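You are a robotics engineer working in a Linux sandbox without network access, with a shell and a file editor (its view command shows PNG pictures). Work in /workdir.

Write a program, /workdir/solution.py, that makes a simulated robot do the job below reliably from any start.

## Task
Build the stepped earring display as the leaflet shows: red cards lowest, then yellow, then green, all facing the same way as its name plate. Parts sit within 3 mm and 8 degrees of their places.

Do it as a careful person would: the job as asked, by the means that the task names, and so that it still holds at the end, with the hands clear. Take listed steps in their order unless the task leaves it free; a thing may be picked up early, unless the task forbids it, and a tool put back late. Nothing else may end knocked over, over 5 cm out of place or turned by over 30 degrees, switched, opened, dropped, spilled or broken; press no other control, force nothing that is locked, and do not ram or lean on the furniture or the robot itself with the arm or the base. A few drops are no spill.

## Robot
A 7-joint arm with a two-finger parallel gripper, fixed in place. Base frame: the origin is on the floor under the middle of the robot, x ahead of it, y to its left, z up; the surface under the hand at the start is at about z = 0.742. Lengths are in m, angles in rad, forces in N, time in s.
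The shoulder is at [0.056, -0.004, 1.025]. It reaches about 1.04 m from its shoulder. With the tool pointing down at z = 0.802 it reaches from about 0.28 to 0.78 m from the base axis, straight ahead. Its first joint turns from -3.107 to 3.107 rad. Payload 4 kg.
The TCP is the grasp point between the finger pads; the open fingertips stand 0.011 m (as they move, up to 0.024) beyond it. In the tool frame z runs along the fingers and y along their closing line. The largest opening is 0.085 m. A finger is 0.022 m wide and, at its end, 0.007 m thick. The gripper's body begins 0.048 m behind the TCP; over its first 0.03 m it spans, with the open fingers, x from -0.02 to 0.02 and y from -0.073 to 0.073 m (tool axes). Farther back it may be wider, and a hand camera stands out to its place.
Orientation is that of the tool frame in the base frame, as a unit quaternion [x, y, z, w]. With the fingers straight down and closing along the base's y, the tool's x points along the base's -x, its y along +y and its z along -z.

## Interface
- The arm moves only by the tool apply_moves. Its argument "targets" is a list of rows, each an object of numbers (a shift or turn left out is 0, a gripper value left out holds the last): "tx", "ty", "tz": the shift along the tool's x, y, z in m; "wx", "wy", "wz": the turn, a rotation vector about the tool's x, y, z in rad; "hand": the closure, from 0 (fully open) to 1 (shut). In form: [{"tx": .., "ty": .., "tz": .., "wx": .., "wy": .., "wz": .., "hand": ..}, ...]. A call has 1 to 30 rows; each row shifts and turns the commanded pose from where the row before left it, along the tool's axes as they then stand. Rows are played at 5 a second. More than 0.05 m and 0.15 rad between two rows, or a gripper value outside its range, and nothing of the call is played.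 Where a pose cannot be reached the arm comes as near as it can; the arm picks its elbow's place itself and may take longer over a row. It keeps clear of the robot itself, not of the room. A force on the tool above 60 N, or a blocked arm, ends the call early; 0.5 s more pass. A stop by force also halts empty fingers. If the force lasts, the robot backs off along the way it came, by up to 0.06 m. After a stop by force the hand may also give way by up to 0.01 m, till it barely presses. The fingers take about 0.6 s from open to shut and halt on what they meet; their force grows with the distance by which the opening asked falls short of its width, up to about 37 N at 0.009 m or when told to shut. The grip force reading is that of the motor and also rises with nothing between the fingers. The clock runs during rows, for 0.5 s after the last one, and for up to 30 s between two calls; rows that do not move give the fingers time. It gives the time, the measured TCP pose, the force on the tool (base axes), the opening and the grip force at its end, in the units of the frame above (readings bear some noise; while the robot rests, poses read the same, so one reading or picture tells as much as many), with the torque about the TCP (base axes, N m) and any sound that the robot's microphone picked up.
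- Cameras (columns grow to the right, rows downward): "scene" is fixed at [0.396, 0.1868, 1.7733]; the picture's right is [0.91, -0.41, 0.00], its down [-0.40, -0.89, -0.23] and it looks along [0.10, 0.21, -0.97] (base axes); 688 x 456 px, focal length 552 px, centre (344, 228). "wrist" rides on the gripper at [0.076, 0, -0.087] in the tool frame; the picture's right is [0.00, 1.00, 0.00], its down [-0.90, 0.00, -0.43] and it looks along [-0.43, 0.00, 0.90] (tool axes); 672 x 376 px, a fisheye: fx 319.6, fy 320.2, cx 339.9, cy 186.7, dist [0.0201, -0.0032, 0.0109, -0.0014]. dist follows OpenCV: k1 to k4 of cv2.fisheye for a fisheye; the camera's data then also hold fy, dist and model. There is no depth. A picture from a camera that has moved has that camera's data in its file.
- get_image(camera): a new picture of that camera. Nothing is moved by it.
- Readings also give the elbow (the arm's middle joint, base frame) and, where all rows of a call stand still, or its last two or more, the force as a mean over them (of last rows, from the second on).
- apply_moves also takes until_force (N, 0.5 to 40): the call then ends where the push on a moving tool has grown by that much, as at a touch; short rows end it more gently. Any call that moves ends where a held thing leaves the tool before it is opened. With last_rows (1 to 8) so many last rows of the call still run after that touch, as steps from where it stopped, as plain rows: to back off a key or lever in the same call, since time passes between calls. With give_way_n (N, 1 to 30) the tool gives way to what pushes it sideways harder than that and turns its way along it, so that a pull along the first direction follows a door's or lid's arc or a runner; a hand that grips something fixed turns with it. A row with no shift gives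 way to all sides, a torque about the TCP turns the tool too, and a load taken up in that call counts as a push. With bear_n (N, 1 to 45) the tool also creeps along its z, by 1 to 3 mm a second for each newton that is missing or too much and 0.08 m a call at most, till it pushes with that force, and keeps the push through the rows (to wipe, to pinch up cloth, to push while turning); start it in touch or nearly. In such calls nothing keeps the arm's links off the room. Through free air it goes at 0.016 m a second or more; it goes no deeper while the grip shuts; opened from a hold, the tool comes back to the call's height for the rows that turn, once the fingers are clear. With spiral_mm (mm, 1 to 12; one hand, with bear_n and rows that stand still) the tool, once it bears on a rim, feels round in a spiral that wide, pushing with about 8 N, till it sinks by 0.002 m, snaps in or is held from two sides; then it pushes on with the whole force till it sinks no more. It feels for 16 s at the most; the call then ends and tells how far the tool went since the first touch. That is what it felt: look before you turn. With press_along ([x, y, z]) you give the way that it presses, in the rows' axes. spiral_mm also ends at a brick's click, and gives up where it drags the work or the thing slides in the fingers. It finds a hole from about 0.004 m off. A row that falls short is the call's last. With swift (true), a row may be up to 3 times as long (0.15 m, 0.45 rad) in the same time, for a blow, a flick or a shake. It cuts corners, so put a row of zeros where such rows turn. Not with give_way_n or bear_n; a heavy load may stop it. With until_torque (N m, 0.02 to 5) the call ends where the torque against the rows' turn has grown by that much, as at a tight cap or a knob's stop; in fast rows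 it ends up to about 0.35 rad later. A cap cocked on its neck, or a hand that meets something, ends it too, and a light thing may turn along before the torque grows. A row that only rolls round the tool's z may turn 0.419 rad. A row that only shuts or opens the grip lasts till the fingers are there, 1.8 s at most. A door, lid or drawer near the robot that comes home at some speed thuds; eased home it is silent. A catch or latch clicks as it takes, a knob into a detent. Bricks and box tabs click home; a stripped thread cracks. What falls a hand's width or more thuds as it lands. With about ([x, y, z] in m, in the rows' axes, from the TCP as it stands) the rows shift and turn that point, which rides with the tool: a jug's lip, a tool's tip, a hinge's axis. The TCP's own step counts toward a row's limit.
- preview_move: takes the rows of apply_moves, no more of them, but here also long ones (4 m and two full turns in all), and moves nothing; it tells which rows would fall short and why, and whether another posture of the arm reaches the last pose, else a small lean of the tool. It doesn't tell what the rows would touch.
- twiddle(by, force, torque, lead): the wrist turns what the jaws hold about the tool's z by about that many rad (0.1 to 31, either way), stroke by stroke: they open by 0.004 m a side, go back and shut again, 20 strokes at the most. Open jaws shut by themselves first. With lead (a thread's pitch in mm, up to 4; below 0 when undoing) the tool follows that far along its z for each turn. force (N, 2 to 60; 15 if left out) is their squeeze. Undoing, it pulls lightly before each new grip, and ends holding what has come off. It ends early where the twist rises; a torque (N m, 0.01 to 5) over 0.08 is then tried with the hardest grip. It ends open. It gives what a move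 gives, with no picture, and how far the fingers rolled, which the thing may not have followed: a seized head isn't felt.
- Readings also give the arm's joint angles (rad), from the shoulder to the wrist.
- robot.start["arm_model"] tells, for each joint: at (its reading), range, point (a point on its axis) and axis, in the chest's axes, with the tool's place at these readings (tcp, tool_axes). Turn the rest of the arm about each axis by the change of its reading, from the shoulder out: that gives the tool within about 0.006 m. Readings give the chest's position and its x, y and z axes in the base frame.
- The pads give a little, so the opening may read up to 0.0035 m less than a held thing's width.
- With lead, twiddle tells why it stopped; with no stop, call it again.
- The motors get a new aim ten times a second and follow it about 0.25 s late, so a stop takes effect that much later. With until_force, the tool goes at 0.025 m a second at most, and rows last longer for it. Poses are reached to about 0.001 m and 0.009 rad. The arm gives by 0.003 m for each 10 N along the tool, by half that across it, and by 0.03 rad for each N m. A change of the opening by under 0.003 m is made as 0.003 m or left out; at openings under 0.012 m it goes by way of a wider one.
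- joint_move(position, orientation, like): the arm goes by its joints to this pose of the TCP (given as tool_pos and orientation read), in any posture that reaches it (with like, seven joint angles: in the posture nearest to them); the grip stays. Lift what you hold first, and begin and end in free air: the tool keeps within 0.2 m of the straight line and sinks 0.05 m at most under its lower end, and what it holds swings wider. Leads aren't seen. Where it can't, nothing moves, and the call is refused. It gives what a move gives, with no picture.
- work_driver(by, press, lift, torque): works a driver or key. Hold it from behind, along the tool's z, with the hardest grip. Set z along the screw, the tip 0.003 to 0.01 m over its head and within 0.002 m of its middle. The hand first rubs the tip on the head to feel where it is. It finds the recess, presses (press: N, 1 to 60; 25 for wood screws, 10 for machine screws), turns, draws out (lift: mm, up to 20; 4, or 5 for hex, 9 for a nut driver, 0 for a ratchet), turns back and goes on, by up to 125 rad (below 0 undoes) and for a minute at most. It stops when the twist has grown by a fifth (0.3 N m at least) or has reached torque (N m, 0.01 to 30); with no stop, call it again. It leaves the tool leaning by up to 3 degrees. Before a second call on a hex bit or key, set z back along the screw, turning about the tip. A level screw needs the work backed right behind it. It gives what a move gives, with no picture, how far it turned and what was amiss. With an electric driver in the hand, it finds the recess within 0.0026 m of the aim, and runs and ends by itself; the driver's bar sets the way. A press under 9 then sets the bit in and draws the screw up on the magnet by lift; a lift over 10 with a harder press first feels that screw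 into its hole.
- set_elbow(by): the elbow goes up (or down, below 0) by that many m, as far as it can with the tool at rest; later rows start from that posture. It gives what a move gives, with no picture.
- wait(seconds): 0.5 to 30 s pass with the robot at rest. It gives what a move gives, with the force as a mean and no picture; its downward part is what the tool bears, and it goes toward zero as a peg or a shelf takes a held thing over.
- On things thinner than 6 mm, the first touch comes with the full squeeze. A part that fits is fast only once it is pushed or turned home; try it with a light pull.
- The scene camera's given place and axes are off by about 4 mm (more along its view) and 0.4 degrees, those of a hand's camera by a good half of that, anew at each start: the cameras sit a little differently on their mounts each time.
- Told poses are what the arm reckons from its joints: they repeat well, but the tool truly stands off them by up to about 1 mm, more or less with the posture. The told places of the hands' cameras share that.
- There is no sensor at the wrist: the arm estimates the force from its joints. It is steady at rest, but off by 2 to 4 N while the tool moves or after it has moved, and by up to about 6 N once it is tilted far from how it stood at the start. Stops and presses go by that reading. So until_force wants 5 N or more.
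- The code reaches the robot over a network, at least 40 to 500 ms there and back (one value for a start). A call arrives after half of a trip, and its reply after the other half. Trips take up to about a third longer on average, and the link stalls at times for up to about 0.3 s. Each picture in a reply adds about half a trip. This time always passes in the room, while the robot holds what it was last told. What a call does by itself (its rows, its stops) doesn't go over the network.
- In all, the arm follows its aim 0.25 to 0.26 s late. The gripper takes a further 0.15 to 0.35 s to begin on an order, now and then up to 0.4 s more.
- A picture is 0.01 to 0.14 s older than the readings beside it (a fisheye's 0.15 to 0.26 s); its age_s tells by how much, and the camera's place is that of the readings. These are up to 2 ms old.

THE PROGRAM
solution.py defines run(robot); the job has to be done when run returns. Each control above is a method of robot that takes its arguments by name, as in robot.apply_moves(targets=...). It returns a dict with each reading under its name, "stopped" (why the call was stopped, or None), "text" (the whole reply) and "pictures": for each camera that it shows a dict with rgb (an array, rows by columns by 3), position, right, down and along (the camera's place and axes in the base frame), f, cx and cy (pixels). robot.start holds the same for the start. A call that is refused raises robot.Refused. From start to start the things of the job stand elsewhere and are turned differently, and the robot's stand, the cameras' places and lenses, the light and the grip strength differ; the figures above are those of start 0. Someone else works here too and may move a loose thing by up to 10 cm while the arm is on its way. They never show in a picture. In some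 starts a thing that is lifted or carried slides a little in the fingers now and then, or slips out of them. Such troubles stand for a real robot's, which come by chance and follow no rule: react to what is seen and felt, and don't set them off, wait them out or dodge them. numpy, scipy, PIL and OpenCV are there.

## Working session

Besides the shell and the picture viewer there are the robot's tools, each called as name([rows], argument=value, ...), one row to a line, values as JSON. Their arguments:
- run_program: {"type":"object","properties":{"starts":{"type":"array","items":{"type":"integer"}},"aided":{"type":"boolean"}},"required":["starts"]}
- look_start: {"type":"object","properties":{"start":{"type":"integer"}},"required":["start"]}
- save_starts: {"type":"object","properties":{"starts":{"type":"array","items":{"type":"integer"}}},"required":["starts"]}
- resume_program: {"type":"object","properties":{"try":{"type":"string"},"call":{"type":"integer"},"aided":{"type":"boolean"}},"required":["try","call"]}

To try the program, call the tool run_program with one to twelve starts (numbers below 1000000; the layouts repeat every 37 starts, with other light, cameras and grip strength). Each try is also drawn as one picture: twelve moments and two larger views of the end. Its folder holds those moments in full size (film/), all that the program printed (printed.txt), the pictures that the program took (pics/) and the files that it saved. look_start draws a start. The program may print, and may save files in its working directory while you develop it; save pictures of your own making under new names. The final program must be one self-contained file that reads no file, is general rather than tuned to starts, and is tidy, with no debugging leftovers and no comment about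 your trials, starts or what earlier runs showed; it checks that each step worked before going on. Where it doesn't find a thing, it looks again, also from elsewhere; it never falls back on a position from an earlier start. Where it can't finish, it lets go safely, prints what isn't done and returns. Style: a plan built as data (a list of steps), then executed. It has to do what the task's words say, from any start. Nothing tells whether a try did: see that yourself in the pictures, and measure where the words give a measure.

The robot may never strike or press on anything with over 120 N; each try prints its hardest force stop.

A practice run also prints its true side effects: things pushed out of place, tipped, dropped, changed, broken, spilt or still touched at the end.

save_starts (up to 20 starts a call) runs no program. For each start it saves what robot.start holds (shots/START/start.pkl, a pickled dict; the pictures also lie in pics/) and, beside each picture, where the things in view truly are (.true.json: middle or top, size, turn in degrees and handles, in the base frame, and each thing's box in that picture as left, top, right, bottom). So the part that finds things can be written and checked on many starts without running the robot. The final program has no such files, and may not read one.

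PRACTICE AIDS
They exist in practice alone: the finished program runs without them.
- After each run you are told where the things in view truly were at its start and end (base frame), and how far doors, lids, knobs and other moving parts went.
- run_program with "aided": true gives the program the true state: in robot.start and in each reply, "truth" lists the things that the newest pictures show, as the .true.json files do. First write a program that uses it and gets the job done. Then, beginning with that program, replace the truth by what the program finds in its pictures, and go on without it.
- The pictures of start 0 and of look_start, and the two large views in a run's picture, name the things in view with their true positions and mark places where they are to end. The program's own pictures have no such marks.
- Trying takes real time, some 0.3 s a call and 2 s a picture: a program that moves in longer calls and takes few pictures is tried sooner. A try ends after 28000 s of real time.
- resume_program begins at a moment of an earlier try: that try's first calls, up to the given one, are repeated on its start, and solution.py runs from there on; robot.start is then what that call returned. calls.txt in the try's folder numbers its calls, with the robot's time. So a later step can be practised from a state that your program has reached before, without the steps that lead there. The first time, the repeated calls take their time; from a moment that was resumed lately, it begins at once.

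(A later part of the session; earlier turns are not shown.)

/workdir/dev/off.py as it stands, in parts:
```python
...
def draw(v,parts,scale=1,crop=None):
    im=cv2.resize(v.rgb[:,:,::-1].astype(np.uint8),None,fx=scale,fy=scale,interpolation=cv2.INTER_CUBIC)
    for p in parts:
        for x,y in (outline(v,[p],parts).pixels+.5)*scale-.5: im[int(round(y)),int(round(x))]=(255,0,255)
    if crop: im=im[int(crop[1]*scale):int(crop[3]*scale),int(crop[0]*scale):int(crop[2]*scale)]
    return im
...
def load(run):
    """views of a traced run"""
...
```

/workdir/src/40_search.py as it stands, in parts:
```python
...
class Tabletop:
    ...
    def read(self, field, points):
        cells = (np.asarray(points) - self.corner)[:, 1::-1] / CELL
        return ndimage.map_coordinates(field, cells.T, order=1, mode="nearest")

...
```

```bash
cd /workdir && cat src/50_arm.py src/70_grasp.py
```

```text
# ---------------------------------------------------------------- the arm

def tool_pose(point, camera_side, lean=(0, 0, 0)):
    """Fingers down with the camera toward the heading camera_side, then turned by lean."""
    return moved(pose(point, (0, 0, camera_side)) @ turn(x=np.pi), spin=lean)


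class Arm:
    """Moves the tool to poses given in the robot's frame."""

    def __init__(self, robot):
        self.robot, self.reading = robot, robot.start
        self.aim = self.tool
        model = robot.start["arm_model"]
        joints = np.array(model["point"])
        self.shoulder = np.array([*joints[0, :2], joints[1, 2]]) + robot.start["chest position"]
        self.upper, self.fore, self.hand = np.linalg.norm(np.diff([*joints[1::2], model["tcp"]], axis=0), axis=1)
        self.span = self.upper + self.fore - 0.004

    @property
    def tool(self):
        return pose(self.reading["tool_pos"], Rotation.from_quat(self.reading["orientation"]).as_matrix())

    @property
    def opening(self):
        return self.reading["opening"]

    def bearing(self, point):
        return float(np.arctan2(point[1] - self.shoulder[1], point[0] - self.shoulder[0]))

    def outward(self, point):
        return unit((point - self.shoulder) * [1, 1, 0])

    def roll(self, T):
        """How far the hand is turned about itself from having its camera on the side away from the robot."""
        return wrap(np.arctan2(T[1, 0] + T[0, 1], T[0, 0] - T[1, 1]) - self.bearing(T[:3, 3]))

    def wrist(self, T):
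        """The wrist's centre as seen from the shoulder."""
        return T[:3, 3] - self.hand * T[:3, 2] - self.shoulder

    def posture(self, T):
        """The joint angles for a tool pose with the elbow up, or None where it is out of reach."""
        wrist = self.wrist(T)
        length = np.linalg.norm(wrist)
        if not 0.26 < length <= self.span:
            return None
        side = unit(np.cross(UP, wrist))
        lift = np.arccos((self.upper ** 2 + length ** 2 - self.fore ** 2) / (2 * self.upper * length))
        upper = np.cos(lift) * unit(wrist) + np.sin(lift) * np.cross(unit(wrist), side)
        fore = unit(wrist - self.upper * upper)
        hinge = unit(np.cross(fore, T[:3, 2]))
        twist = np.arctan2(np.cross(hinge, side) @ fore, hinge @ side)
        rest = self.roll(T) - twist
        return np.array([np.arctan2(wrist[1], wrist[0]), np.arctan2(np.cross(UP, upper) @ side, upper[2]), 0,
                         np.arccos(upper @ fore), twist, np.arccos(fore @ T[:3, 2]),
                         rest + wrap(np.arctan2(hinge @ T[:3, 0], -hinge @ T[:3, 1]) - rest)])

    def strain(self, T):
        """0 for an easy pose, more near the arm's limits, infinite beyond them."""
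        q = self.posture(T)
        if q is None or q[1] < 0.2 or abs(q[4]) > 2.2 or not 0.25 < q[5] < 2.0 or abs(q[6]) > 2.8:
            return np.inf
        excess = np.array([0.5 - q[3], abs(q[4]) - 1.7, 0.6 - q[5], q[5] - 1.65, abs(q[6]) - 2.3])
        return np.maximum(excess, 0) @ (4, 2, 4, 10, 2)

    def within_reach(self, T):
        """The pose, shifted toward or away from the robot where the arm would be stretched or folded."""
        wrist = self.wrist(T)
        elbow = self.upper * np.array([np.sin(0.22), np.cos(0.22)])
        nearest = elbow[0] + np.sqrt(max(self.fore ** 2 - (elbow[1] - wrist[2]) ** 2, 0.03))
        farthest = np.sqrt(max((self.span - 0.0005) ** 2 - wrist[2] ** 2, 0.2))
        radius = np.hypot(*wrist[:2])
        return moved(T, (np.clip(radius, nearest, farthest) - radius) * unit(wrist * [1, 1, 0]))

    def arc(self, start, goal):
        """Poses from start to goal round the robot, rolling the way that the wrist allows."""
        def polar(T):
            bearing = self.bearing(T[:3, 3])
            lean = unit(np.cross(-UP, T[:3, 2])) * np.arccos(np.clip(-T[2, 2], -1, 1))
            radius = np.hypot(*(T[:2, 3] - self.shoulder[:2]))
            return np.array([bearing, radius, T[2, 3], self.roll(T), *apply(turn(z=-bearing), lean)])

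        a, b = polar(start), polar(goal)
        count = int(max(distance(start, goal) / 0.03, np.abs(b - a).max() / 0.11)) + 1
        path = []
        for bearing, radius, z, roll, *lean in np.linspace(a, b, count + 1)[1:]:
            around = pose((*self.shoulder[:2], 0), (0, 0, bearing))
            path.append(around @ tool_pose((radius, 0, z), roll, lean))
        return path

    def call(self, control, **arguments):
        try:
            self.reading = control(**arguments)
        except self.robot.Refused as refusal:
            raise Trouble(f"a move was refused ({refusal})") from refusal

    def play(self, rows, **options):
        """One call of apply_moves. Tells whether it was stopped."""
        self.call(self.robot.apply_moves, targets=rows, **options)
        if self.reading["stopped"]:
            self.aim = self.tool
            if "left the tool" in self.reading["stopped"]:
                raise Dropped("the part has slipped out of the fingers")
        return bool(self.reading["stopped"])

    def follow(self, path, step=0.04, rest=0, opening=None, touch=None):
        """Plays a list of poses. Tells whether it ended at a touch."""
        rows, at = [], self.aim
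        for goal in path:
            by, spin = difference(goal, at)
            count = int(max(np.linalg.norm(by) / step, np.linalg.norm(spin) / 0.145)) + 1
            for _ in range(count):
                values = np.concatenate([by @ at[:3, :3], spin @ at[:3, :3]]) / count
                rows.append(dict(zip(("tx", "ty", "tz", "wx", "wy", "wz"), map(float, values))))
                at = moved(at, by / count, spin / count)
        rows += [{"tx": 0.0} for _ in range(rest)]
        if opening is not None:
            rows[0]["hand"] = float(np.clip(1 - opening / WIDEST, 0, 1))
        options = {} if touch is None else {"until_force": touch}
        for first in range(0, len(rows), 30):
            if self.play(rows[first:first + 30], **options):
                if touch is None:
                    raise Trouble(f"the arm was stopped ({self.reading['stopped']})")
                return True
        miss, twist = difference(self.tool, at)
        if np.linalg.norm(miss) > 0.012 or np.linalg.norm(twist) > 0.05:
            self.aim = self.tool
            raise FellShort("the arm fell short of its goal")
        self.aim = moved(at, miss / 2, twist * (np.linalg.norm(twist) > 0.012))
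        return False

    def go(self, goal, **how):
        return self.follow([goal], **how)

    def swing(self, goal):
        self.follow([self.within_reach(T) for T in self.arc(self.aim, goal)], rest=2)

    def shift_by(self, by, **how):
        return self.go(moved(self.aim, by), **how)

    def set_opening(self, opening):
        self.follow([], rest=3, opening=opening)

    def feel_in(self, direction):
        """Bears on a rim and feels round in a spiral until the held part sinks in."""
        self.play([{"tx": 0.0}] * 3, bear_n=8, spiral_mm=4, press_along=(direction @ self.tool[:3, :3]).tolist())
        print("  SPIRAL", self.reading["stopped"], self.reading.get("the tool went since the first touch"))  # DEBUG
        self.aim = self.tool

    def unfold(self, goal):
        """Goes to a pose in free air by the joints, ending with the elbow up."""
        self.call(self.robot.joint_move, position=goal[:3, 3].tolist(), like=self.posture(goal).tolist(),
                  orientation=Rotation.from_matrix(goal[:3, :3]).as_quat().tolist())
        self.aim = self.tool


# ---------------------------------------------------------------- choosing a grasp

LET_GO = 0.014            # how much the jaws open to leave a part
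BLOCKED = 3.0             # the cost of a pose from which on the hand may touch something

# pick, put: the tool's poses; origin, seat: the part's poses that go with them
Grasp = namedtuple("Grasp", "cost opening pick origin put seat")
Option = namedtuple("Option", "cost tool frame opening")
NO_GRASP = Grasp(np.inf, None, None, None, None, None)

# sides: turns about z that the hand may take; symmetry: how many of them leave the part the same;
# offsets: grip places along x; spare: how much wider than the part the jaws may come down
Handling = namedtuple("Handling", "sides symmetry offsets spare")
HANDLING = {"post": Handling(1, 24, (0,), (0.022, 0.01)),
            "rail": Handling(1, 2, (0, -0.025, 0.025, -0.05, 0.05), (0.016, 0.009, 0.005)),
            "card": Handling(2, 1, (0,), (0.026, 0.01))}


def holds(shape):
    """Ways to hold a part: the tool's pose in the part's frame, and how awkward that is."""
    handling = HANDLING[shape.family]
    tips = {"post": [max(0.006, shape.height - 0.03)], "rail": [0.0035, 0.0085], "card": [0.0425, 0.051]}
    for side, offset, (rank, lowest), pitch in itertools.product(
            range(handling.sides), handling.offsets, enumerate(tips[shape.family]), np.linspace(-0.72, 0.72, 13)):
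        height = lowest + 0.008 * np.cos(pitch) + 0.011 * abs(np.sin(pitch))
        hold = tool_pose((offset, 0, height), side * np.pi) @ turn(y=pitch) @ shift(z=0.008 - fingertip(shape.width))
        yield hold, abs(pitch) + 2 * pitch ** 2 + 16 * abs(offset) + 3 * rank


def side_holds(shape):
    """Ways to hold a fallen part from any side; those in which a post could be stood up cost less."""
    if shape.family == "card":
        grips = itertools.product((0, 0.014, -0.014), (0.015, 0.008))
    else:
        grips = itertools.product((0, shape.height / 5, -shape.height / 5), [0.009] * (shape.family == "post"))
    for side, (offset, bite), pitch in itertools.product((0, np.pi), grips, np.arange(-11, 13) * np.pi / 12):
        sine, cosine = max(abs(np.sin(pitch)), 0.01), max(abs(np.cos(pitch)), 0.01)
        to_end = shape.height / 2 - offset * np.sign(np.cos(pitch))
        if shape.family == "card":
            beyond = bite - min(0.022 / sine, to_end / cosine)
        else:
            beyond = (bite - 0.011 * cosine) / sine if sine > 0.6 else min(0.002, 0.02 - to_end)
        hold = tool_pose((0, 0, shape.height / 2 + offset), side) @ turn(y=pitch)
        hold = hold @ shift(z=beyond - fingertip(shape.width))
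        if shape.family == "card":
            cost = 1.5 * (bite < 0.01)
        else:
            cost = 0.6 * abs(pitch) if apply(hold, hand_skin(shape.width))[:, 2].min() > 0.002 else 3
        yield hold, cost + 25 * abs(offset)


def crowding(bench, tool, opening, others):
    """0 where the hand stands well clear of everything, BLOCKED and more where it touches something."""
    points, top = apply(tool, hand_skin(opening)), bench.top
    points = points[points[:, 2] < max(bench.table + 0.25, tool[2, 3])]
    heights = points[:, 2] - bench.table
    low = points[heights < max(0.16, heights.min() + 0.02)]
    gap = min((part.gap(low) for part in others if part.gap([tool[:3, 3]]) < 0.25), default=1.0)
    ground = np.minimum(np.maximum(heights, -top.inland(points)), np.maximum(heights - BOARD, top.from_holder(points)))
    things = top.from_things(points) + 0.07 * (heights > 0.125)
    return (BLOCKED * ramp(gap, 0.012, 0) ** 2 + 2000 * max(0.0, 0.001 - min(gap, ground.min()))
            + 60 * max(0.0, 0.015 - things.min()))


def awkwardness(bench, tool, opening):
    strain = bench.arm.strain(tool)
    return strain if strain == np.inf else strain + crowding(bench, tool, opening, bench.others())


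def best_option(bench, shape, frame, hold, spares, others, pivot=None):
    """The easiest way to have the hand at a part in this pose, leaning the part where the arm is short."""
    options = [Option(np.inf, None, None, None)]
    count = HANDLING[shape.family].symmetry
    for turned in (frame @ turn(z=2 * np.pi * k / count) for k in range(count)):
        toward_robot = np.sign(turned[:3, 1] @ bench.arm.outward(frame[:3, 3]))
        for lean in np.arange(0, 0.01 if shape.family == "post" else 0.26, 0.0125):
            leaning = leant(turned, toward_robot * lean, pivot or shape.depth / 2)
            tool = leaning @ hold
            cost = max(bench.arm.strain(tool), bench.arm.strain(leaning @ shift(z=0.017) @ hold)) + 40 * lean
            if cost < np.inf:
                for rank, spare in enumerate(spares):
                    opening = shape.width + spare
                    extra = 0.4 * rank + crowding(bench, tool, opening, others)
                    options.append(Option(cost + extra, tool, leaning, opening))
                    if extra < 0.4 * (rank + 1):
                        break
                break
    return min(options, key=lambda option: option.cost)


def plan_grasp(bench, part, seat, spares=None, pivot=None):
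    """The hold that is easiest both where the part stands and at its seat."""
    best, others = NO_GRASP, bench.others(part)
    for hold, cost in sorted(holds(part.shape), key=lambda pair: pair[1]):
        if cost >= best.cost:
            break
        pick = best_option(bench, part.shape, part.pose, hold, spares or HANDLING[part.shape.family].spare, others, pivot)
        if cost + pick.cost < best.cost:
            put = best_option(bench, part.shape, seat, hold, (LET_GO,), others, pivot)
            if cost + pick.cost + put.cost < best.cost:
                best = Grasp(cost + pick.cost + put.cost, pick.opening, pick.tool, pick.frame, put.tool, put.frame)
    return best


def plan_side_grasp(bench, part):
    """The easiest way to pick up a fallen part, whether or not it could be seated so."""
    grasps = [NO_GRASP]
    for (hold, cost), spare in itertools.product(side_holds(part.shape), (0.016, 0.007)):
        opening, tool = part.shape.width + spare, part.pose @ hold
        cost += awkwardness(bench, tool, opening) + 0.5 * (1 + tool[2, 2]) + 0.4 * (spare < 0.01)
        grasps.append(Grasp(cost if tool[2, 2] < -0.5 else np.inf, opening, tool, part.pose, None, None))
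    return min(grasps, key=lambda grasp: grasp.cost)


def free_spots(bench):
    """The roomiest places on the table within easy reach, the best first."""
    top, arm = bench.top, bench.arm
    places = top.grid[::20, ::20][top.top[::20, ::20]]
    room = np.min([top.from_things(places), top.from_holder(places), top.inland(places) - 0.02,
                   [min(part.gap([place]) for part in bench.others()) for place in places]], axis=0)
    way, reach = (np.linalg.norm(places - point, axis=1) for point in (arm.tool[:3, 3], arm.shoulder))
    return places[np.argsort(0.05 * way + 0.1 * abs(reach - 0.6) - np.minimum(room, 0.08))[:8]]


def plan_set_down(bench):
    """A tool pose that has the held part on a free spot.

    A post is stood up where the hand allows; else it is laid across the robot's line of sight,
    where it can be taken at a slant. A card is left to sink on its back.
    """
    def cost(rank, tool):
        lengthwise = abs((tool @ held.pose)[:3, 2] @ bench.arm.outward(tool[:3, 3]))
        return BLOCKED * rank + 2 * lengthwise + awkwardness(bench, tool, held.shape.width + LET_GO)

    def resting(spot, tool):
        tool = pose(spot, tool[:3, :3])
        return raised(tool, spot[2] - apply(tool @ held.pose, skin(held.kind))[:, 2].min())

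    held, headings = bench.held, np.arange(12) * np.pi / 6
    if held.shape.family == "card":
        face_up = turn(x=0.7 * np.sign(held.pose[1, 1]))
        stances = [[tool_pose((0, 0, 0), angle) @ face_up for angle in headings]]
    else:
        stances = [[turn(z=angle) @ inverse(held.pose) for angle in headings],
                   [tool_pose((0, 0, 0), angle) for angle in headings]]
    options = [(rank + 0.02 * order, resting(spot, tool))
               for order, spot in enumerate(free_spots(bench)) for rank, tools in enumerate(stances) for tool in tools]
    return min(options, key=lambda option: cost(*option))[1]
```

```bash
cd /workdir && awk '$5>415 && $5<480' runs/046_start174/moves.txt | cut -c1-230; grep -n "set down" runs/046_start174/out.txt | tail -3; sed -n 90,125p runs/046_start174/out.txt | cut -c1-150
```

```text
148 apply_moves 30 t 425.8 [572.2 208.2 839.5] q [ 0.45  0.84  0.38  1.35 -0.58  1.16 -0.93] F [0.9, -2.0, 0.0] op 0.0385 
149 apply_moves 3 t 427.2 [572.1 207.7 804.2] q [ 0.46  0.89  0.39  1.38 -0.62  1.1  -0.89] F [0.8, -0.4, -3.2] op 0.0385 
150 apply_moves 10 t 430.0 [566.8 216.2 769.9] q [ 0.46  0.94  0.36  1.4  -0.64  1.02 -0.87] F [1.6, -2.1, -0.4] op 0.0385 
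151 apply_moves 3 t 431.9 [567.  216.2 770.4] q [ 0.46  0.93  0.37  1.4  -0.64  1.02 -0.87] F [1.6, -2.0, -0.5] op 0.0215 
152 apply_moves 6 t 434.1 [567.5 216.1 789.9] q [ 0.47  0.9   0.38  1.4  -0.62  1.06 -0.89] F [2.1, -1.3, -4.1] op 0.0215 
154 apply_moves 26 t 441.5 [559.4 192.  819.6] q [-0.66  1.38 -0.79  1.55 -0.6   0.89  2.35] F [-0.8, -0.6, 3.7] op 0.0075 
155 apply_moves 4 t 442.9 [560.3 191.3 819.3] q [-0.66  1.38 -0.79  1.54 -0.6   0.91  2.35] F [0.9, -0.8, 0.4] op 0.0075 stopped in row 3: the force on the tool changed by as much as was asked; the commanded pose now lies on the r
156 apply_moves 10 t 445.8 [559.8 191.6 989.2] q [-0.71  1.06 -0.91  1.6  -0.67  1.    2.11] F [1.4, -1.0, -1.8] op 0.0075 
157 apply_moves 30 t 452.6 [532.7 114.2 973.7] q [ 0.03  0.32  0.06  1.85 -0.61  0.8  -1.4 ] F [1.2, -1.7, -2.4] op 0.0075 
158 apply_moves 5 t 454.4 [529.2 106.9 971.1] q [ 0.16  0.29  0.17  1.87 -0.52  0.76 -1.82] F [1.0, -1.3, -3.3] op 0.0075 
160 apply_moves 12 t 458.2 [603.6 238.8 996.1] q [ 0.62  0.64  0.12  1.17  0.23  1.24 -1.46] F [-1.4, -1.9, -2.4] op 0.0075 
162 apply_moves 8 t 461.1 [480.3 344.4 986.9] q [ 0.67  0.62  0.02  1.18 -0.07  1.36 -1.69] F [1.2, -1.3, -2.5] op 0.0075 
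164 apply_moves 18 t 465.9 [ 456.1  381.7 1011.4] q [ 0.57  0.61 -0.37  1.16  0.22  1.37 -0.14] F [0.4, -2.1, -3.2] op 0.0075 
166 apply_moves 18 t 470.9 [417.2 403.7 987.8] q [ 0.48  0.71 -0.78  1.21  0.53  1.42  1.37] F [1.0, -1.1, -1.5] op 0.0075 
168 apply_moves 8 t 473.8 [276.5 491.8 977.8] q [ 0.45  0.62 -0.92  1.54  0.32  0.94  1.12] F [2.9, -1.9, -3.5] op 0.0075 
170 apply_moves 18 t 478.7 [103.3 426.8 970.4] q [ 1.08  0.37 -0.92  1.98  0.96  1.02  1.05] F [1.0, -1.1, -1.8] op 0.0075 
90:  set down [559.9 190.9 776.6] [ 0.97 -0.   -0.26] [-0.  0.  1.]
94:  set down [559.9 190.9 776.6] [ 0.97 -0.   -0.26] [-0.  0.  1.]
207:  set down [559.9 190.9 776.2] [ 0.97 -0.   -0.26] [ 0. -0.  1.]
  set down [559.9 190.9 776.6] [ 0.97 -0.   -0.26] [-0.  0.  1.]
Noticed: the part has met something on its way down.
 PLACED 149 [-1.6 -1.7 -0.   0.  -0.  -0. ] -0.02 0.00
  stock 15  []
  set down [559.9 190.9 776.6] [ 0.97 -0.   -0.26] [-0.  0.  1.]
Noticed: the part has met something on its way down.
Noticed: the part has slipped out of the fingers.
Noticed: 6 attempts have failed.
short post [0.1  0.   0.02] 1119.0
 take cost 0.5 pitch 0 lean 0.0 0.0
  part 150 [-0.9  0.1 -0.1 -0.  -0.   0. ] 0.81
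  part 151 [ 0.9 -0.2  0.7 -0.  -0.   0.1] 0.71
  shut 21.5 [0.6, -1.5, 0.2]
  slide 0.0 0.54 0.54  held 152 [-0.2 -0.1  0.   0.5 -0.3  0. ] 0.57 21.5 
  slide 0.0 0.48 0.48  held 153 [-0.1 -0.1 -0.   0.3 -0.2  0. ] 0.49 21.5 
  display [ 0.5  0.2 -0.1  0.  -0.   0. ] 0.85
  slide 0.0 0.46 0.46  held 154 [-0.1 -0.   0.   0.2 -0.2  0. ] 0.48 21.5 
  display [-1.   0.1  0.4 -0.  -0.   0.7] 0.76
  down [0.5 0.2 0.9 1.5 1.5 6.9] [2.0, -2.4, -0.5] [0.14, 0.55, -0.08]
 PLACED 156 [ 0.1 -0.3  0.  -0.   0.   0. ] 0.67 0.75
rail [ 0.   -0.06  0.02] 1168.0
 take cost 1.8 pitch -0 lean 0.0 0.0
  part 157 [-0.3  0.  -0.  -0.  -0.  -0.5] 0.92
  part 158 [-0.2 -0.5  0.1 -0.  -0.  -0.1] 0.90
  shut 26.0 [0.0, -2.6, 1.5]
  slide 0.0 0.86 0.86  held 159 [-0.1  0.  -0.  -0.  -0.2  2.1] 0.87 26.0 
  slide 1.4 0.60 0.65  held 160 [-0.  -0.1 -0.2  0.2 -0.4 -2. ] 0.70 26.0 
  display [ 0.  -0.2 -0.1 -0.  -0.  -3. ] 0.77
  slide 1.4 0.86 0.88  held 161 [-0.  -0.  -0.2  0.1 -0.1 -0.2] 0.87 26.0 
  display [-0.2  0.2  0.2 -0.  -0.   0.8] 0.81
  down [ 0.4  0.3  2.3  0.1 -1.3  2.6] [1.3, -1.7, 0.3] [0.1, 0.3, -0.02]
 PLACED 163 [-0.2 -0.   0.2  0.   0.   2.2] 0.94 0.91
rail [0.   0.   0.05] 1225.9
Noticed: what it sits on is missing.
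rail [0.   0.06 0.08] 1228.3
Noticed: what it sits on is missing.
```

```bash
cd /workdir && cat dev/mont.py; python - <<'E'
exec(open('dev/off.py').read())
log,get=load('046_start174')
ims=[draw(get(i),[]) for i in (52,53,54,57,61,62)]
cv2.imwrite('/tmp/a.png',np.vstack([np.hstack(ims[i:i+2]) for i in (0,2,4)]))
E
```

```text
import cv2,numpy as np,sys
def mont(ims,cols,out,scale=1):
    ims=[cv2.resize(i,None,fx=scale,fy=scale,interpolation=cv2.INTER_CUBIC if scale>1 else cv2.INTER_AREA) if scale!=1 else i for i in ims]
    h=max(i.shape[0] for i in ims);w=max(i.shape[1] for i in ims)
    rows=-(-len(ims)//cols);M=np.zeros((rows*h,cols*w,3),np.uint8)
    for k,i in enumerate(ims):
        if i.ndim==2:i=np.dstack([i]*3)
        M[k//cols*h:k//cols*h+i.shape[0],k%cols*w:k%cols*w+i.shape[1]]=i
    cv2.imwrite(out,M)
if __name__=='__main__':
    ims=[]
    for f in sys.argv[4:]:
        im=cv2.imread(f);cv2.putText(im,f.split('/')[-1],(5,15),0,.5,(0,255,255),1);ims.append(im)
    mont(ims,int(sys.argv[2]),sys.argv[1],float(sys.argv[3]))
```

View /tmp/a.png

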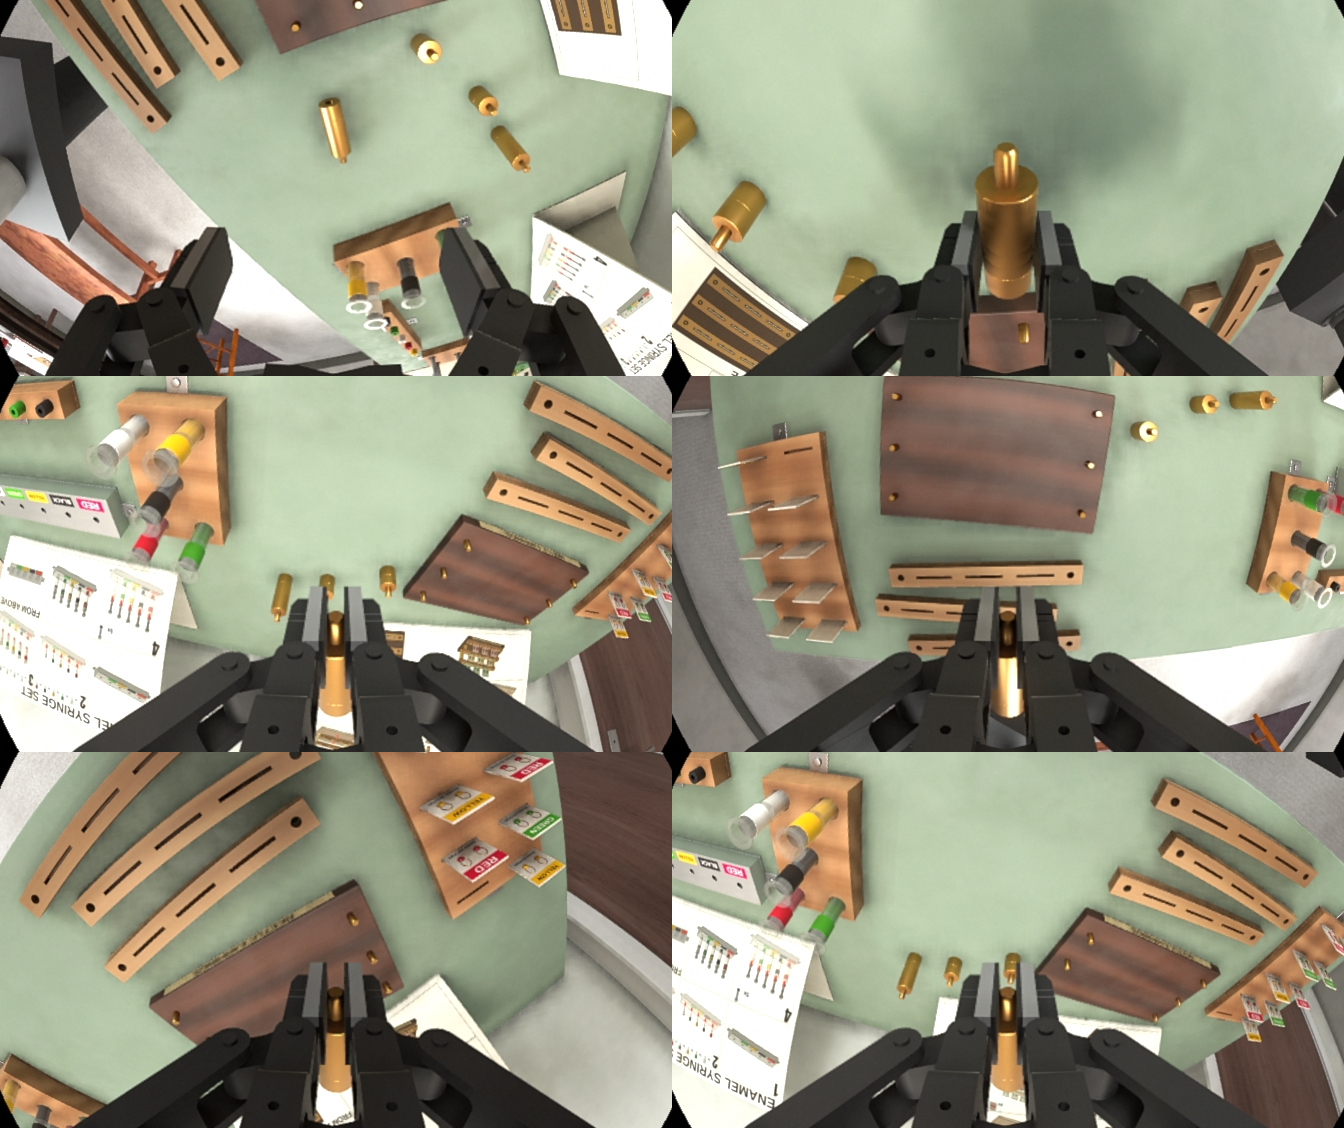

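```bash
cd /workdir && grep -n "^yellow card\|^red card\|^rail\|Noticed" runs/046_start153/out.txt; awk '/^yellow card/{n++} n>=1' runs/046_start153/out.txt | cut -c1-140 | grep -v "^  display" | head -120
```

```text
52:rail [ 0.   -0.06  0.02] 225.3
67:rail [0.   0.   0.05] 279.4
73:Noticed: the part has slipped out of the fingers.
88:rail [0.   0.06 0.08] 440.8
141:yellow card [-0.06  0.    0.05] 653.6
152:yellow card [0.   0.   0.05] 700.8
163:yellow card [0.06 0.   0.05] 751.9
196:Noticed: the yellow card does not go into its seat.
226:Noticed: the yellow card does not go into its seat.
227:Noticed: the part has slipped out of the fingers.
245:red card [-0.06 -0.06  0.02] 1236.5
254:red card [ 0.   -0.06  0.02] 1274.8
263:red card [ 0.06 -0.06  0.02] 1312.8
yellow card [-0.06  0.    0.05] 653.6
 take cost 0.4 pitch 0 lean 0.2 0.1
  part 102 [-0.1  0.1  0.1  0.  -0.  -7.7] 0.82
  part 103 [-0.1 -0.  -0.1 -0.   0.   7.7] 0.75
  shut 2.3 [-0.4, -0.4, -0.8]
  down [-0.1  0.4 12.1 -2.8 -0.9 -3. ] [-0.7, 0.5, -0.5] [-0.06, -0.02, 0.31]
  down [ 0.1 -0.   1.9  4.3  2.7 -1.7] [0.1, 0.0, -0.1] [-0.05, 0.32, -0.06]
 PLACED 109 [  0.5  -3.5   0.3 106.3  -0.3   0.9] 0.71 0.83
yellow card [0.   0.   0.05] 700.8
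 take cost 0.2 pitch -0 lean 0.8 0.1
  part 110 [-0.1 -0.1  0.   0.  -0.  14.7] 0.81
  part 111 [ 0.1 -0.3  0.  -0.   0.  -1.3] 0.72
  shut 2.3 [0.0, -0.2, -0.2]
  down [-0.6  0.8 12.   3.3  4.5  4. ] [0.8, -0.2, 0.4] [-0.09, 0.23, 0.11]
  down [-0.1 -0.   1.1 -2.  -2.7 -3.5] [-0.1, 1.5, 0.5] [-0.23, 0.07, 0.08]
 PLACED 117 [-0.3 -1.7  0.5  1.5 -0.1 -4.5] 0.86 0.87
yellow card [0.06 0.   0.05] 751.9
 take cost 0.7 pitch -7 lean 0.6 0.1
  part 118 [ 0.3 -0.8  0.1 -0.   0.   3.2] 0.72
  part 119 [ 0.1 -0.1  0.  -0.   0.  -7.4] 0.77
  shut 2.3 [-0.4, 0.9, -0.3]
  down [-0.2  0.4 26.   2.5  0.9  3.3] [-0.3, -0.1, -0.6] [0.06, -0.05, 0.02]
  SLID by touch 15.5
  down [ 0.4  0.8 11.  -0.8 -0.9  5. ] [0.3, 0.8, 0.5] [-0.08, 0.11, 0.12]
  down [-0.3  0.9 10.8 -7.6  2.5 -2.8] [0.5, 0.6, 0.2] [-0.14, 0.12, 0.05]
  down [ 0.6  0.5 10.5  5.  -0.  -2.3] [-0.5, 0.4, -0.6] [-0.02, 0.02, 0.15]
  down [ 0.2  0.6 10.8 -0.3 -2.8  0.2] [-0.2, 0.3, 0.1] [-0.08, -0.05, 0.2]
  down [ 0.   0.3 10.4  1.4  2.6 -1.2] [0.8, 1.8, 0.6] [-0.29, 0.23, -0.01]
  SLID by touch -0.9
  down [-0.5  0.3 11.4  5.9 -1.8 -0.5] [0.1, 1.3, -0.5] [-0.12, 0.18, -0.02]
  down [ 0.2  0.8 11.4 -4.   4.3 -0.5] [-1.5, -0.4, 1.0] [-0.05, -0.08, 0.09]
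  down [ 0.1  0.4 11.2  3.4 -1.1  1.2] [0.7, -0.5, 0.4] [0.04, 0.22, 0.15]
  SPIRAL None [0.0011, 0.0003, -0.0006]
  down [ 0.2  3.  10.7  7.2 -1.1 -9.8] [-0.2, -1.8, 7.8] [-0.06, -0.03, 0.07]
  SLID by touch -0.3
  down [-0.2  0.1 11.2 -1.7  0.7  4.2] [-0.3, 0.3, 1.3] [-0.09, 0.07, 0.21]
  SPIRAL None [0.0006, -0.0001, -0.0036]
  down [  1.1   1.9   7.4   3.3  -7.3 -18.5] [2.7, -2.6, 7.3] [-0.24, 0.26, 0.09]
Noticed: the yellow card does not go into its seat.
 PLACED 139 [ -0.    0.1   0.4 -79.3  -0.    4.8] 0.19 0.00
  stock 3  []
  down [-0.1  0.7  7.7  1.5 -2.1  5.1] [0.4, 0.7, 1.1] [-0.15, 0.1, -0.06]
  down [-0.4  0.7  7.6  8.1  1.6 -5.9] [-0.2, 0.2, 0.5] [-0.1, 0.15, 0.0]
  down [-0.8 -0.3 12.2 -8.4 -0.3  3.7] [-0.6, 1.5, 0.3] [-0.24, 0.13, 0.11]
  down [-0.4  0.8 11.9  2.8 -1.2 -5.5] [0.5, 0.9, 0.4] [-0.16, 0.18, 0.21]
  down [ 0.1  0.7 12.  -2.   0.5  3.6] [0.3, 0.6, -0.1] [-0.04, 0.24, 0.2]
  down [-0.6  0.2 12.1 -2.   0.5  4.3] [-0.1, 1.1, 0.7] [-0.15, 0.08, 0.05]
  SLID by touch 1.2
  down [ 0.5  0.4 10.6 -0.8  1.5 -6.4] [-0.4, 1.4, 0.6] [-0.28, 0.11, 0.08]
  down [-0.3  0.5 11.   2.6  0.5  6.5] [-0.5, 0.1, -0.2] [-0.15, 0.01, 0.14]
  down [-0.4  0.9 10.5 -5.5 -1.4  4.6] [1.1, 0.7, 0.9] [-0.09, 0.26, 0.15]
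  SPIRAL None [0.0037, -0.0053, -0.0066]
  down [ 4.   0.5  4.2 -5.1 23.7 -0.9] [0.6, 1.1, 5.7] [0.2, 0.4, 0.16]
  SLID by touch -1.4
  down [-0.5  0.2 10.9 -0.5 -3.  -3.1] [-0.4, -0.7, 1.0] [0.01, 0.12, 0.15]
  SPIRAL None [0.0042, -0.0054, -0.0066]
  down [ 3.7  0.9  4.2 -3.5 29.1 -5.7] [-0.8, 2.0, 4.8] [0.1, 0.37, -0.07]
Noticed: the yellow card does not go into its seat.
Noticed: the part has slipped out of the fingers.
 PLACED 161 [ 0.4 -3.   0.3 41.5  0.3 -6.3] 0.21 -0.04
  stock 3 RESCUE missing ['yellow card']
RESCUE yellow card 1143.1
  fallen 0.75 z23 [ 1.   -0.01  0.02]| 0.75 z23 [ 1.   -0.01  0.01]| 0.38 z21 [-0.06  0.03 -1.  ]|
  found 166 [394.3 389.2 758.3]
  direct 5.4 side 0.0
  shut 2.3 [-2.4, 1.8, -0.3]
  down [ 0.4  0.  12.4  2.2  5.9  4.8] [-0.5, 0.1, 1.0] [-0.3, 0.24, -0.08]
  down [ 0.2  0.2 11.4  3.3 -4.  -5. ] [-0.2, 1.0, -0.5] [-0.24, 0.39, 0.03]
  down [ 0.   0.2 12.  -2.6  5.5  4.7] [-1.2, -0.3, 0.3] [0.08, 0.25, -0.02]
  down [ 0.3  0.8  1.5 -1.7 -3.8 -6.2] [-1.6, -0.4, -0.2] [-0.01, 0.17, -0.05]
 PLACED 174 [-0.4 -1.8  0.5 -1.5 -0.2  0.3] 0.78 0.78
red card [-0.06 -0.06  0.02] 1236.5
 take cost 0.8 pitch 0 lean 0.1 0.1
  part 175 [ 0.2 -1.  -0.1 -0.  -0.  -6. ] 0.80
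  part 176 [-0.3  0.1 -0.1  0.  -0.   2.5] 0.76
  shut 2.3 [0.7, 0.6, -0.8]
  down [-0.6  0.3  2.2  2.5 -3.  -0.1] [0.4, 0.5, -0.2] [0.0, 0.27, 0.16]
 PLACED 181 [ -0.9  -3.3   0.4 108.7   0.4  -0.1] 0.82 0.75
red card [ 0.   -0.06  0.02] 1274.8
 take cost 0.3 pitch -0 lean 0.1 0.1
  part 182 [-0.  -0.4 -0.1  0.  -0.  -2.2] 0.77
  part 183 [ 0.2 -0.1 -0.1 -0.   0.   1.9] 0.81
  shut 2.3 [0.3, 1.6, -1.0]
  down [ 0.2  0.1  2.6 -4.7  2.3  4.9] [0.2, -0.9, -0.6] [0.19, 0.21, 0.22]
 PLACED 188 [  -0.8    2.2    0.4 -110.2    0.3    5.4] 0.75 0.80
red card [ 0.06 -0.06  0.02] 1312.8
 take cost 0.3 pitch -0 lean 0.1 0.1
  part 189 [-0.1 -0.4  0.1  0.   0.  -0.6] 0.80
  part 190 [ 0.3 -0.2 -0.1 -0.  -0.   0.8] 0.83
  shut 2.3 [-0.4, 0.5, -0.7]
  down [ 0.4  0.9  5.5  8.  -0.3  2.7] [0.6, -0.2, 0.2] [-0.07, 0.17, 0.18]
  down [-0.2  0.3 16.2 -0.9 -0.4 -4.6] [0.2, 0.9, 0.8] [0.0, 0.16, 0.16]
  SLID by touch 5.1
  down [-0.1 -0.1  0.2 -8.   0.5 -3.7] [0.9, 1.4, 0.2] [-0.19, 0.29, 0.09]
 PLACED 197 [   0.6    1.8    0.2 -113.3    0.2    1. ] 0.76 0.82
CHECK tall post [0.3 0.2 0.  0.  0.  0. ] 0.39
CHECK tall post [0.  0.2 0.  0.  0.  0. ] 0.55
CHECK short post [ 0.  -0.4  0.   0.  -0.   0. ] -0.00
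CHECK short post [-0.  -0.2  0.   0.   0.   0. ] 0.19
CHECK rail [-0.1 -1.9  0.7  0.  -0.  -0.8] 0.74
CHECK rail [ 0.  -1.5  1.3 -0.  -0.   1.5] 0.80
CHECK rail [ 0.3 -1.3  0.8 -0.   0.   0.2] 0.68
CHECK green card [   0.5    1.6    0.2 -108.     0.5    1.5] 0.77
CHECK green card [   0.     1.4    0.5 -107.     0.    -1.7] 0.81
CHECK green card [ 0.8 -1.4  0.6  4.7  0.5  2.1] 0.81
CHECK yellow card [   0.6    1.2    0.3 -112.2   -0.6   -4.5] 0.84
CHECK yellow card [  -0.2    1.4    0.4 -108.5    0.     4. ] 0.88
CHECK yellow card [-0.7 -1.5  0.4 -0.6  0.  -1.3] 0.85
CHECK red card [-0.7 -4.   0.3 96.4  0.4 -1.8] 0.69
CHECK red card [  -0.6    1.6    0.3 -115.3    0.5    3.8] 0.82
CHECK red card [   0.4    1.5    0.3 -120.8    0.2   -0.7] 0.82
LEAN 107 106 5 112 108 0 97 115 120 | off 1.7 1.4 1.7 1.4 1.4 1.7 4.1 1.7 1.5
 take cost 0.0 pitch -0 lean 0.0 0.0
  caged 2.6 0 [0.0, 1.0, -0.4]
 take cost 0.0 pitch 0 lean 0.0 0.0
  caged 4.0 1 [0.4, 1.0, -1.2]
 take cost 0.6 pitch 0 lean 0.0 0.0
  caged 3.6 3 [0.5, 0.7, -0.3]
 take cost 0.6 pitch -0 lean 0.0 0.0
  caged 4.0 4 [-0.7, 1.1, -1.5]
```

```bash
cd /workdir && sed -n 67,88p runs/046_start153/out.txt | cut -c1-150; grep -B8 -A8 Noticed runs/046_start151/out.txt | cut -c1-150;  grep -B4 -A8 Noticed runs/046_start154/out.txt | cut -c1-150; cat dev/show.sh; cat dev/inject.py
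```

```text
rail [0.   0.   0.05] 279.4
 take cost 0.3 pitch 0 lean 0.0 0.0
  part 47 [ 0.1 -0.5  0.1  0.   0.  -1.1] 0.91
  part 48 [-0.1 -0.   0.2  0.  -0.   0.3] 0.92
  shut 26.1 [0.0, 1.8, -1.1]
  slide 0.0 0.85 0.85  held 49 [-0.1 -0.1 -0.   0.2  0.8  1.4] 0.87 26.1 
Noticed: the part has slipped out of the fingers.
 PLACED 57 [ 1.5 -0.1  0.1  0.  -0.  -5.7] -0.01 -0.05
  stock 10 RESCUE missing ['rail']
RESCUE rail 360.0
  fallen 0.89 z41 [ 0. -0.  1.]| 0.89 z41 [ 0. -0.  1.]| 0.89 z41 [ 0. -0.  1.]|
  found 62 [501.8 368.4 776.3]
  direct 0.7 side inf
  shut 26.1 [-0.3, -0.2, -0.2]
  slide 0.0 0.50 0.50  held 63 [-0.3 -0.2  0.   0.3  0.   1.5] 0.65 26.1 
  slide 0.0 0.67 0.67  held 64 [-0.1 -0.1  0.1  0.2 -0.1  0.6] 0.74 26.1 
  display [-1.1 -1.1 -0.8 -0.   0.   1.8] 0.85
  slide 0.7 0.83 0.88  held 65 [ 0.2 -0.  -0.2  0.  -0.2 -1.9] 0.87 26.1 
  display [ 0.8  0.1  0.5 -0.   0.  -1.8] 0.89
  down [ 0.1 -0.1  2.9 -2.3  0.7 -1.6] [-1.4, 0.9, -0.3] [-0.15, -0.06, -0.09]
 PLACED 67 [-0.2 -0.6  0.3 -0.   0.  -2.6] 0.89 0.90
rail [0.   0.06 0.08] 440.8
  down [-0.3  0.3  0.5  0.7  0.2 -3.9] [-0.5, 0.7, 0.1] [-0.16, -0.09, 0.08]
 PLACED 38 [-0.2  0.3  0.   0.   0.   0. ] 0.68 0.67
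rail [ 0.   -0.06  0.02] 222.3
 take cost 1.1 pitch 0 lean 0.0 0.0
  part 39 [ 0.5 -0.   0.1  0.  -0.  -1.5] 0.90
  part 40 [-0.  -0.2  0.6 -0.  -0.   0.2] 0.90
  shut 26.0 [-1.2, 1.6, -0.1]
  slide 0.0 0.84 0.84  held 41 [-0.1  0.   0.  -0.  -0.2 -3. ] 0.85 26.0 
Noticed: the part has slipped out of the fingers.
 PLACED 49 [ 0.8 -0.9 -0.  -0.  -0.  -5. ] 0.10 0.05
  stock 12  []
 take cost 1.1 pitch -0 lean 0.0 0.0
  part 50 [ 0.5 -0.2  0.1  0.  -0.  -1.1] 0.90
  part 51 [ 0.  -0.   0.3 -0.   0.  -0.2] 0.91
  shut 26.0 [-0.4, 1.3, 0.4]
  slide 0.0 0.86 0.86  held 52 [-0.  -0.   0.   0.   0.2  0.6] 0.86 26.0 
  slide 0.0 0.83 0.83  held 53 [-0.1 -0.   0.1 -0.  -0.  -0.4] 0.83 26.0 
rail [ 0.   -0.06  0.02] 243.5
 take cost 1.9 pitch 0 lean 0.0 0.0
  part 39 [ 0.1 -0.1  0.1  0.   0.  -1.7] 0.92
  part 40 [ 0.1  0.   0.4  0.  -0.  -0. ] 0.05
Noticed: the rail is not where it was.
 PLACED 48 [ 0.8  1.7  0.  -0.   0.  -2.6] 0.07 -0.03
  stock 12  []
 take cost 1.6 pitch -0 lean 0.0 0.0
  part 49 [ 0.3 -0.3  0.2  0.   0.  -0.9] 0.92
  part 50 [ 0.2 -0.   0.4  0.   0.   0.7] 0.93
  shut 26.1 [0.2, 1.5, -0.7]
  slide 0.0 0.89 0.89  held 51 [ 0.2 -0.  -0.   0.   1.   1.4] 0.89 26.1 
  slide 0.7 0.86 0.86  held 52 [ 0.2  0.  -0.  -0.   0.1  0.2] 0.86 26.1 
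#!/bin/bash
# show.sh run pattern n : compact output from the first line matching pattern
grep -v -E "^  (display|part|stock|dragged)|^CHECK" /workdir/runs/$1/out.txt | sed -E 's/^(  fallen[^|]*)\|.*/\1/; /^  fallen -?0\.[0-2]/d; s/^(  down [^]]*\]).*/\1/; s/^RESCUE ([a-z]+( [a-z]+)?) [0-9.]+$/R/; s/^(  slide.*held [0-9]+) \[.*\]/\1/' | tr -s ' ' | cut -c1-110 | awk '/^ /{printf "%s;",$0;next}{printf "\n%s",$0}' | grep -E "^(R|Not)" | cut -c1-${4:-330} | tail -n +${2:-1} | head -${3:-14}
INJECT=[]
_play=Arm.play
def _play2(self,rows,**o):
    if INJECT and self.opening<0.03 and not o:
        if INJECT[0]<len(rows):
            r=INJECT.pop();rows=rows[:r+3];rows[r]['hand']=float(1-(self.opening+0.006)/WIDEST)
            _play(self,rows);_play(self,[{'hand':1.0},{'tx':0.0}]);self.aim=self.tool;print('INJECTED',r,mm(self.tool[:3,3]))
            raise Dropped('the part has slipped out of the fingers')
        INJECT[0]-=len(rows)
    return _play(self,rows,**o)
Arm.play=_play2
```

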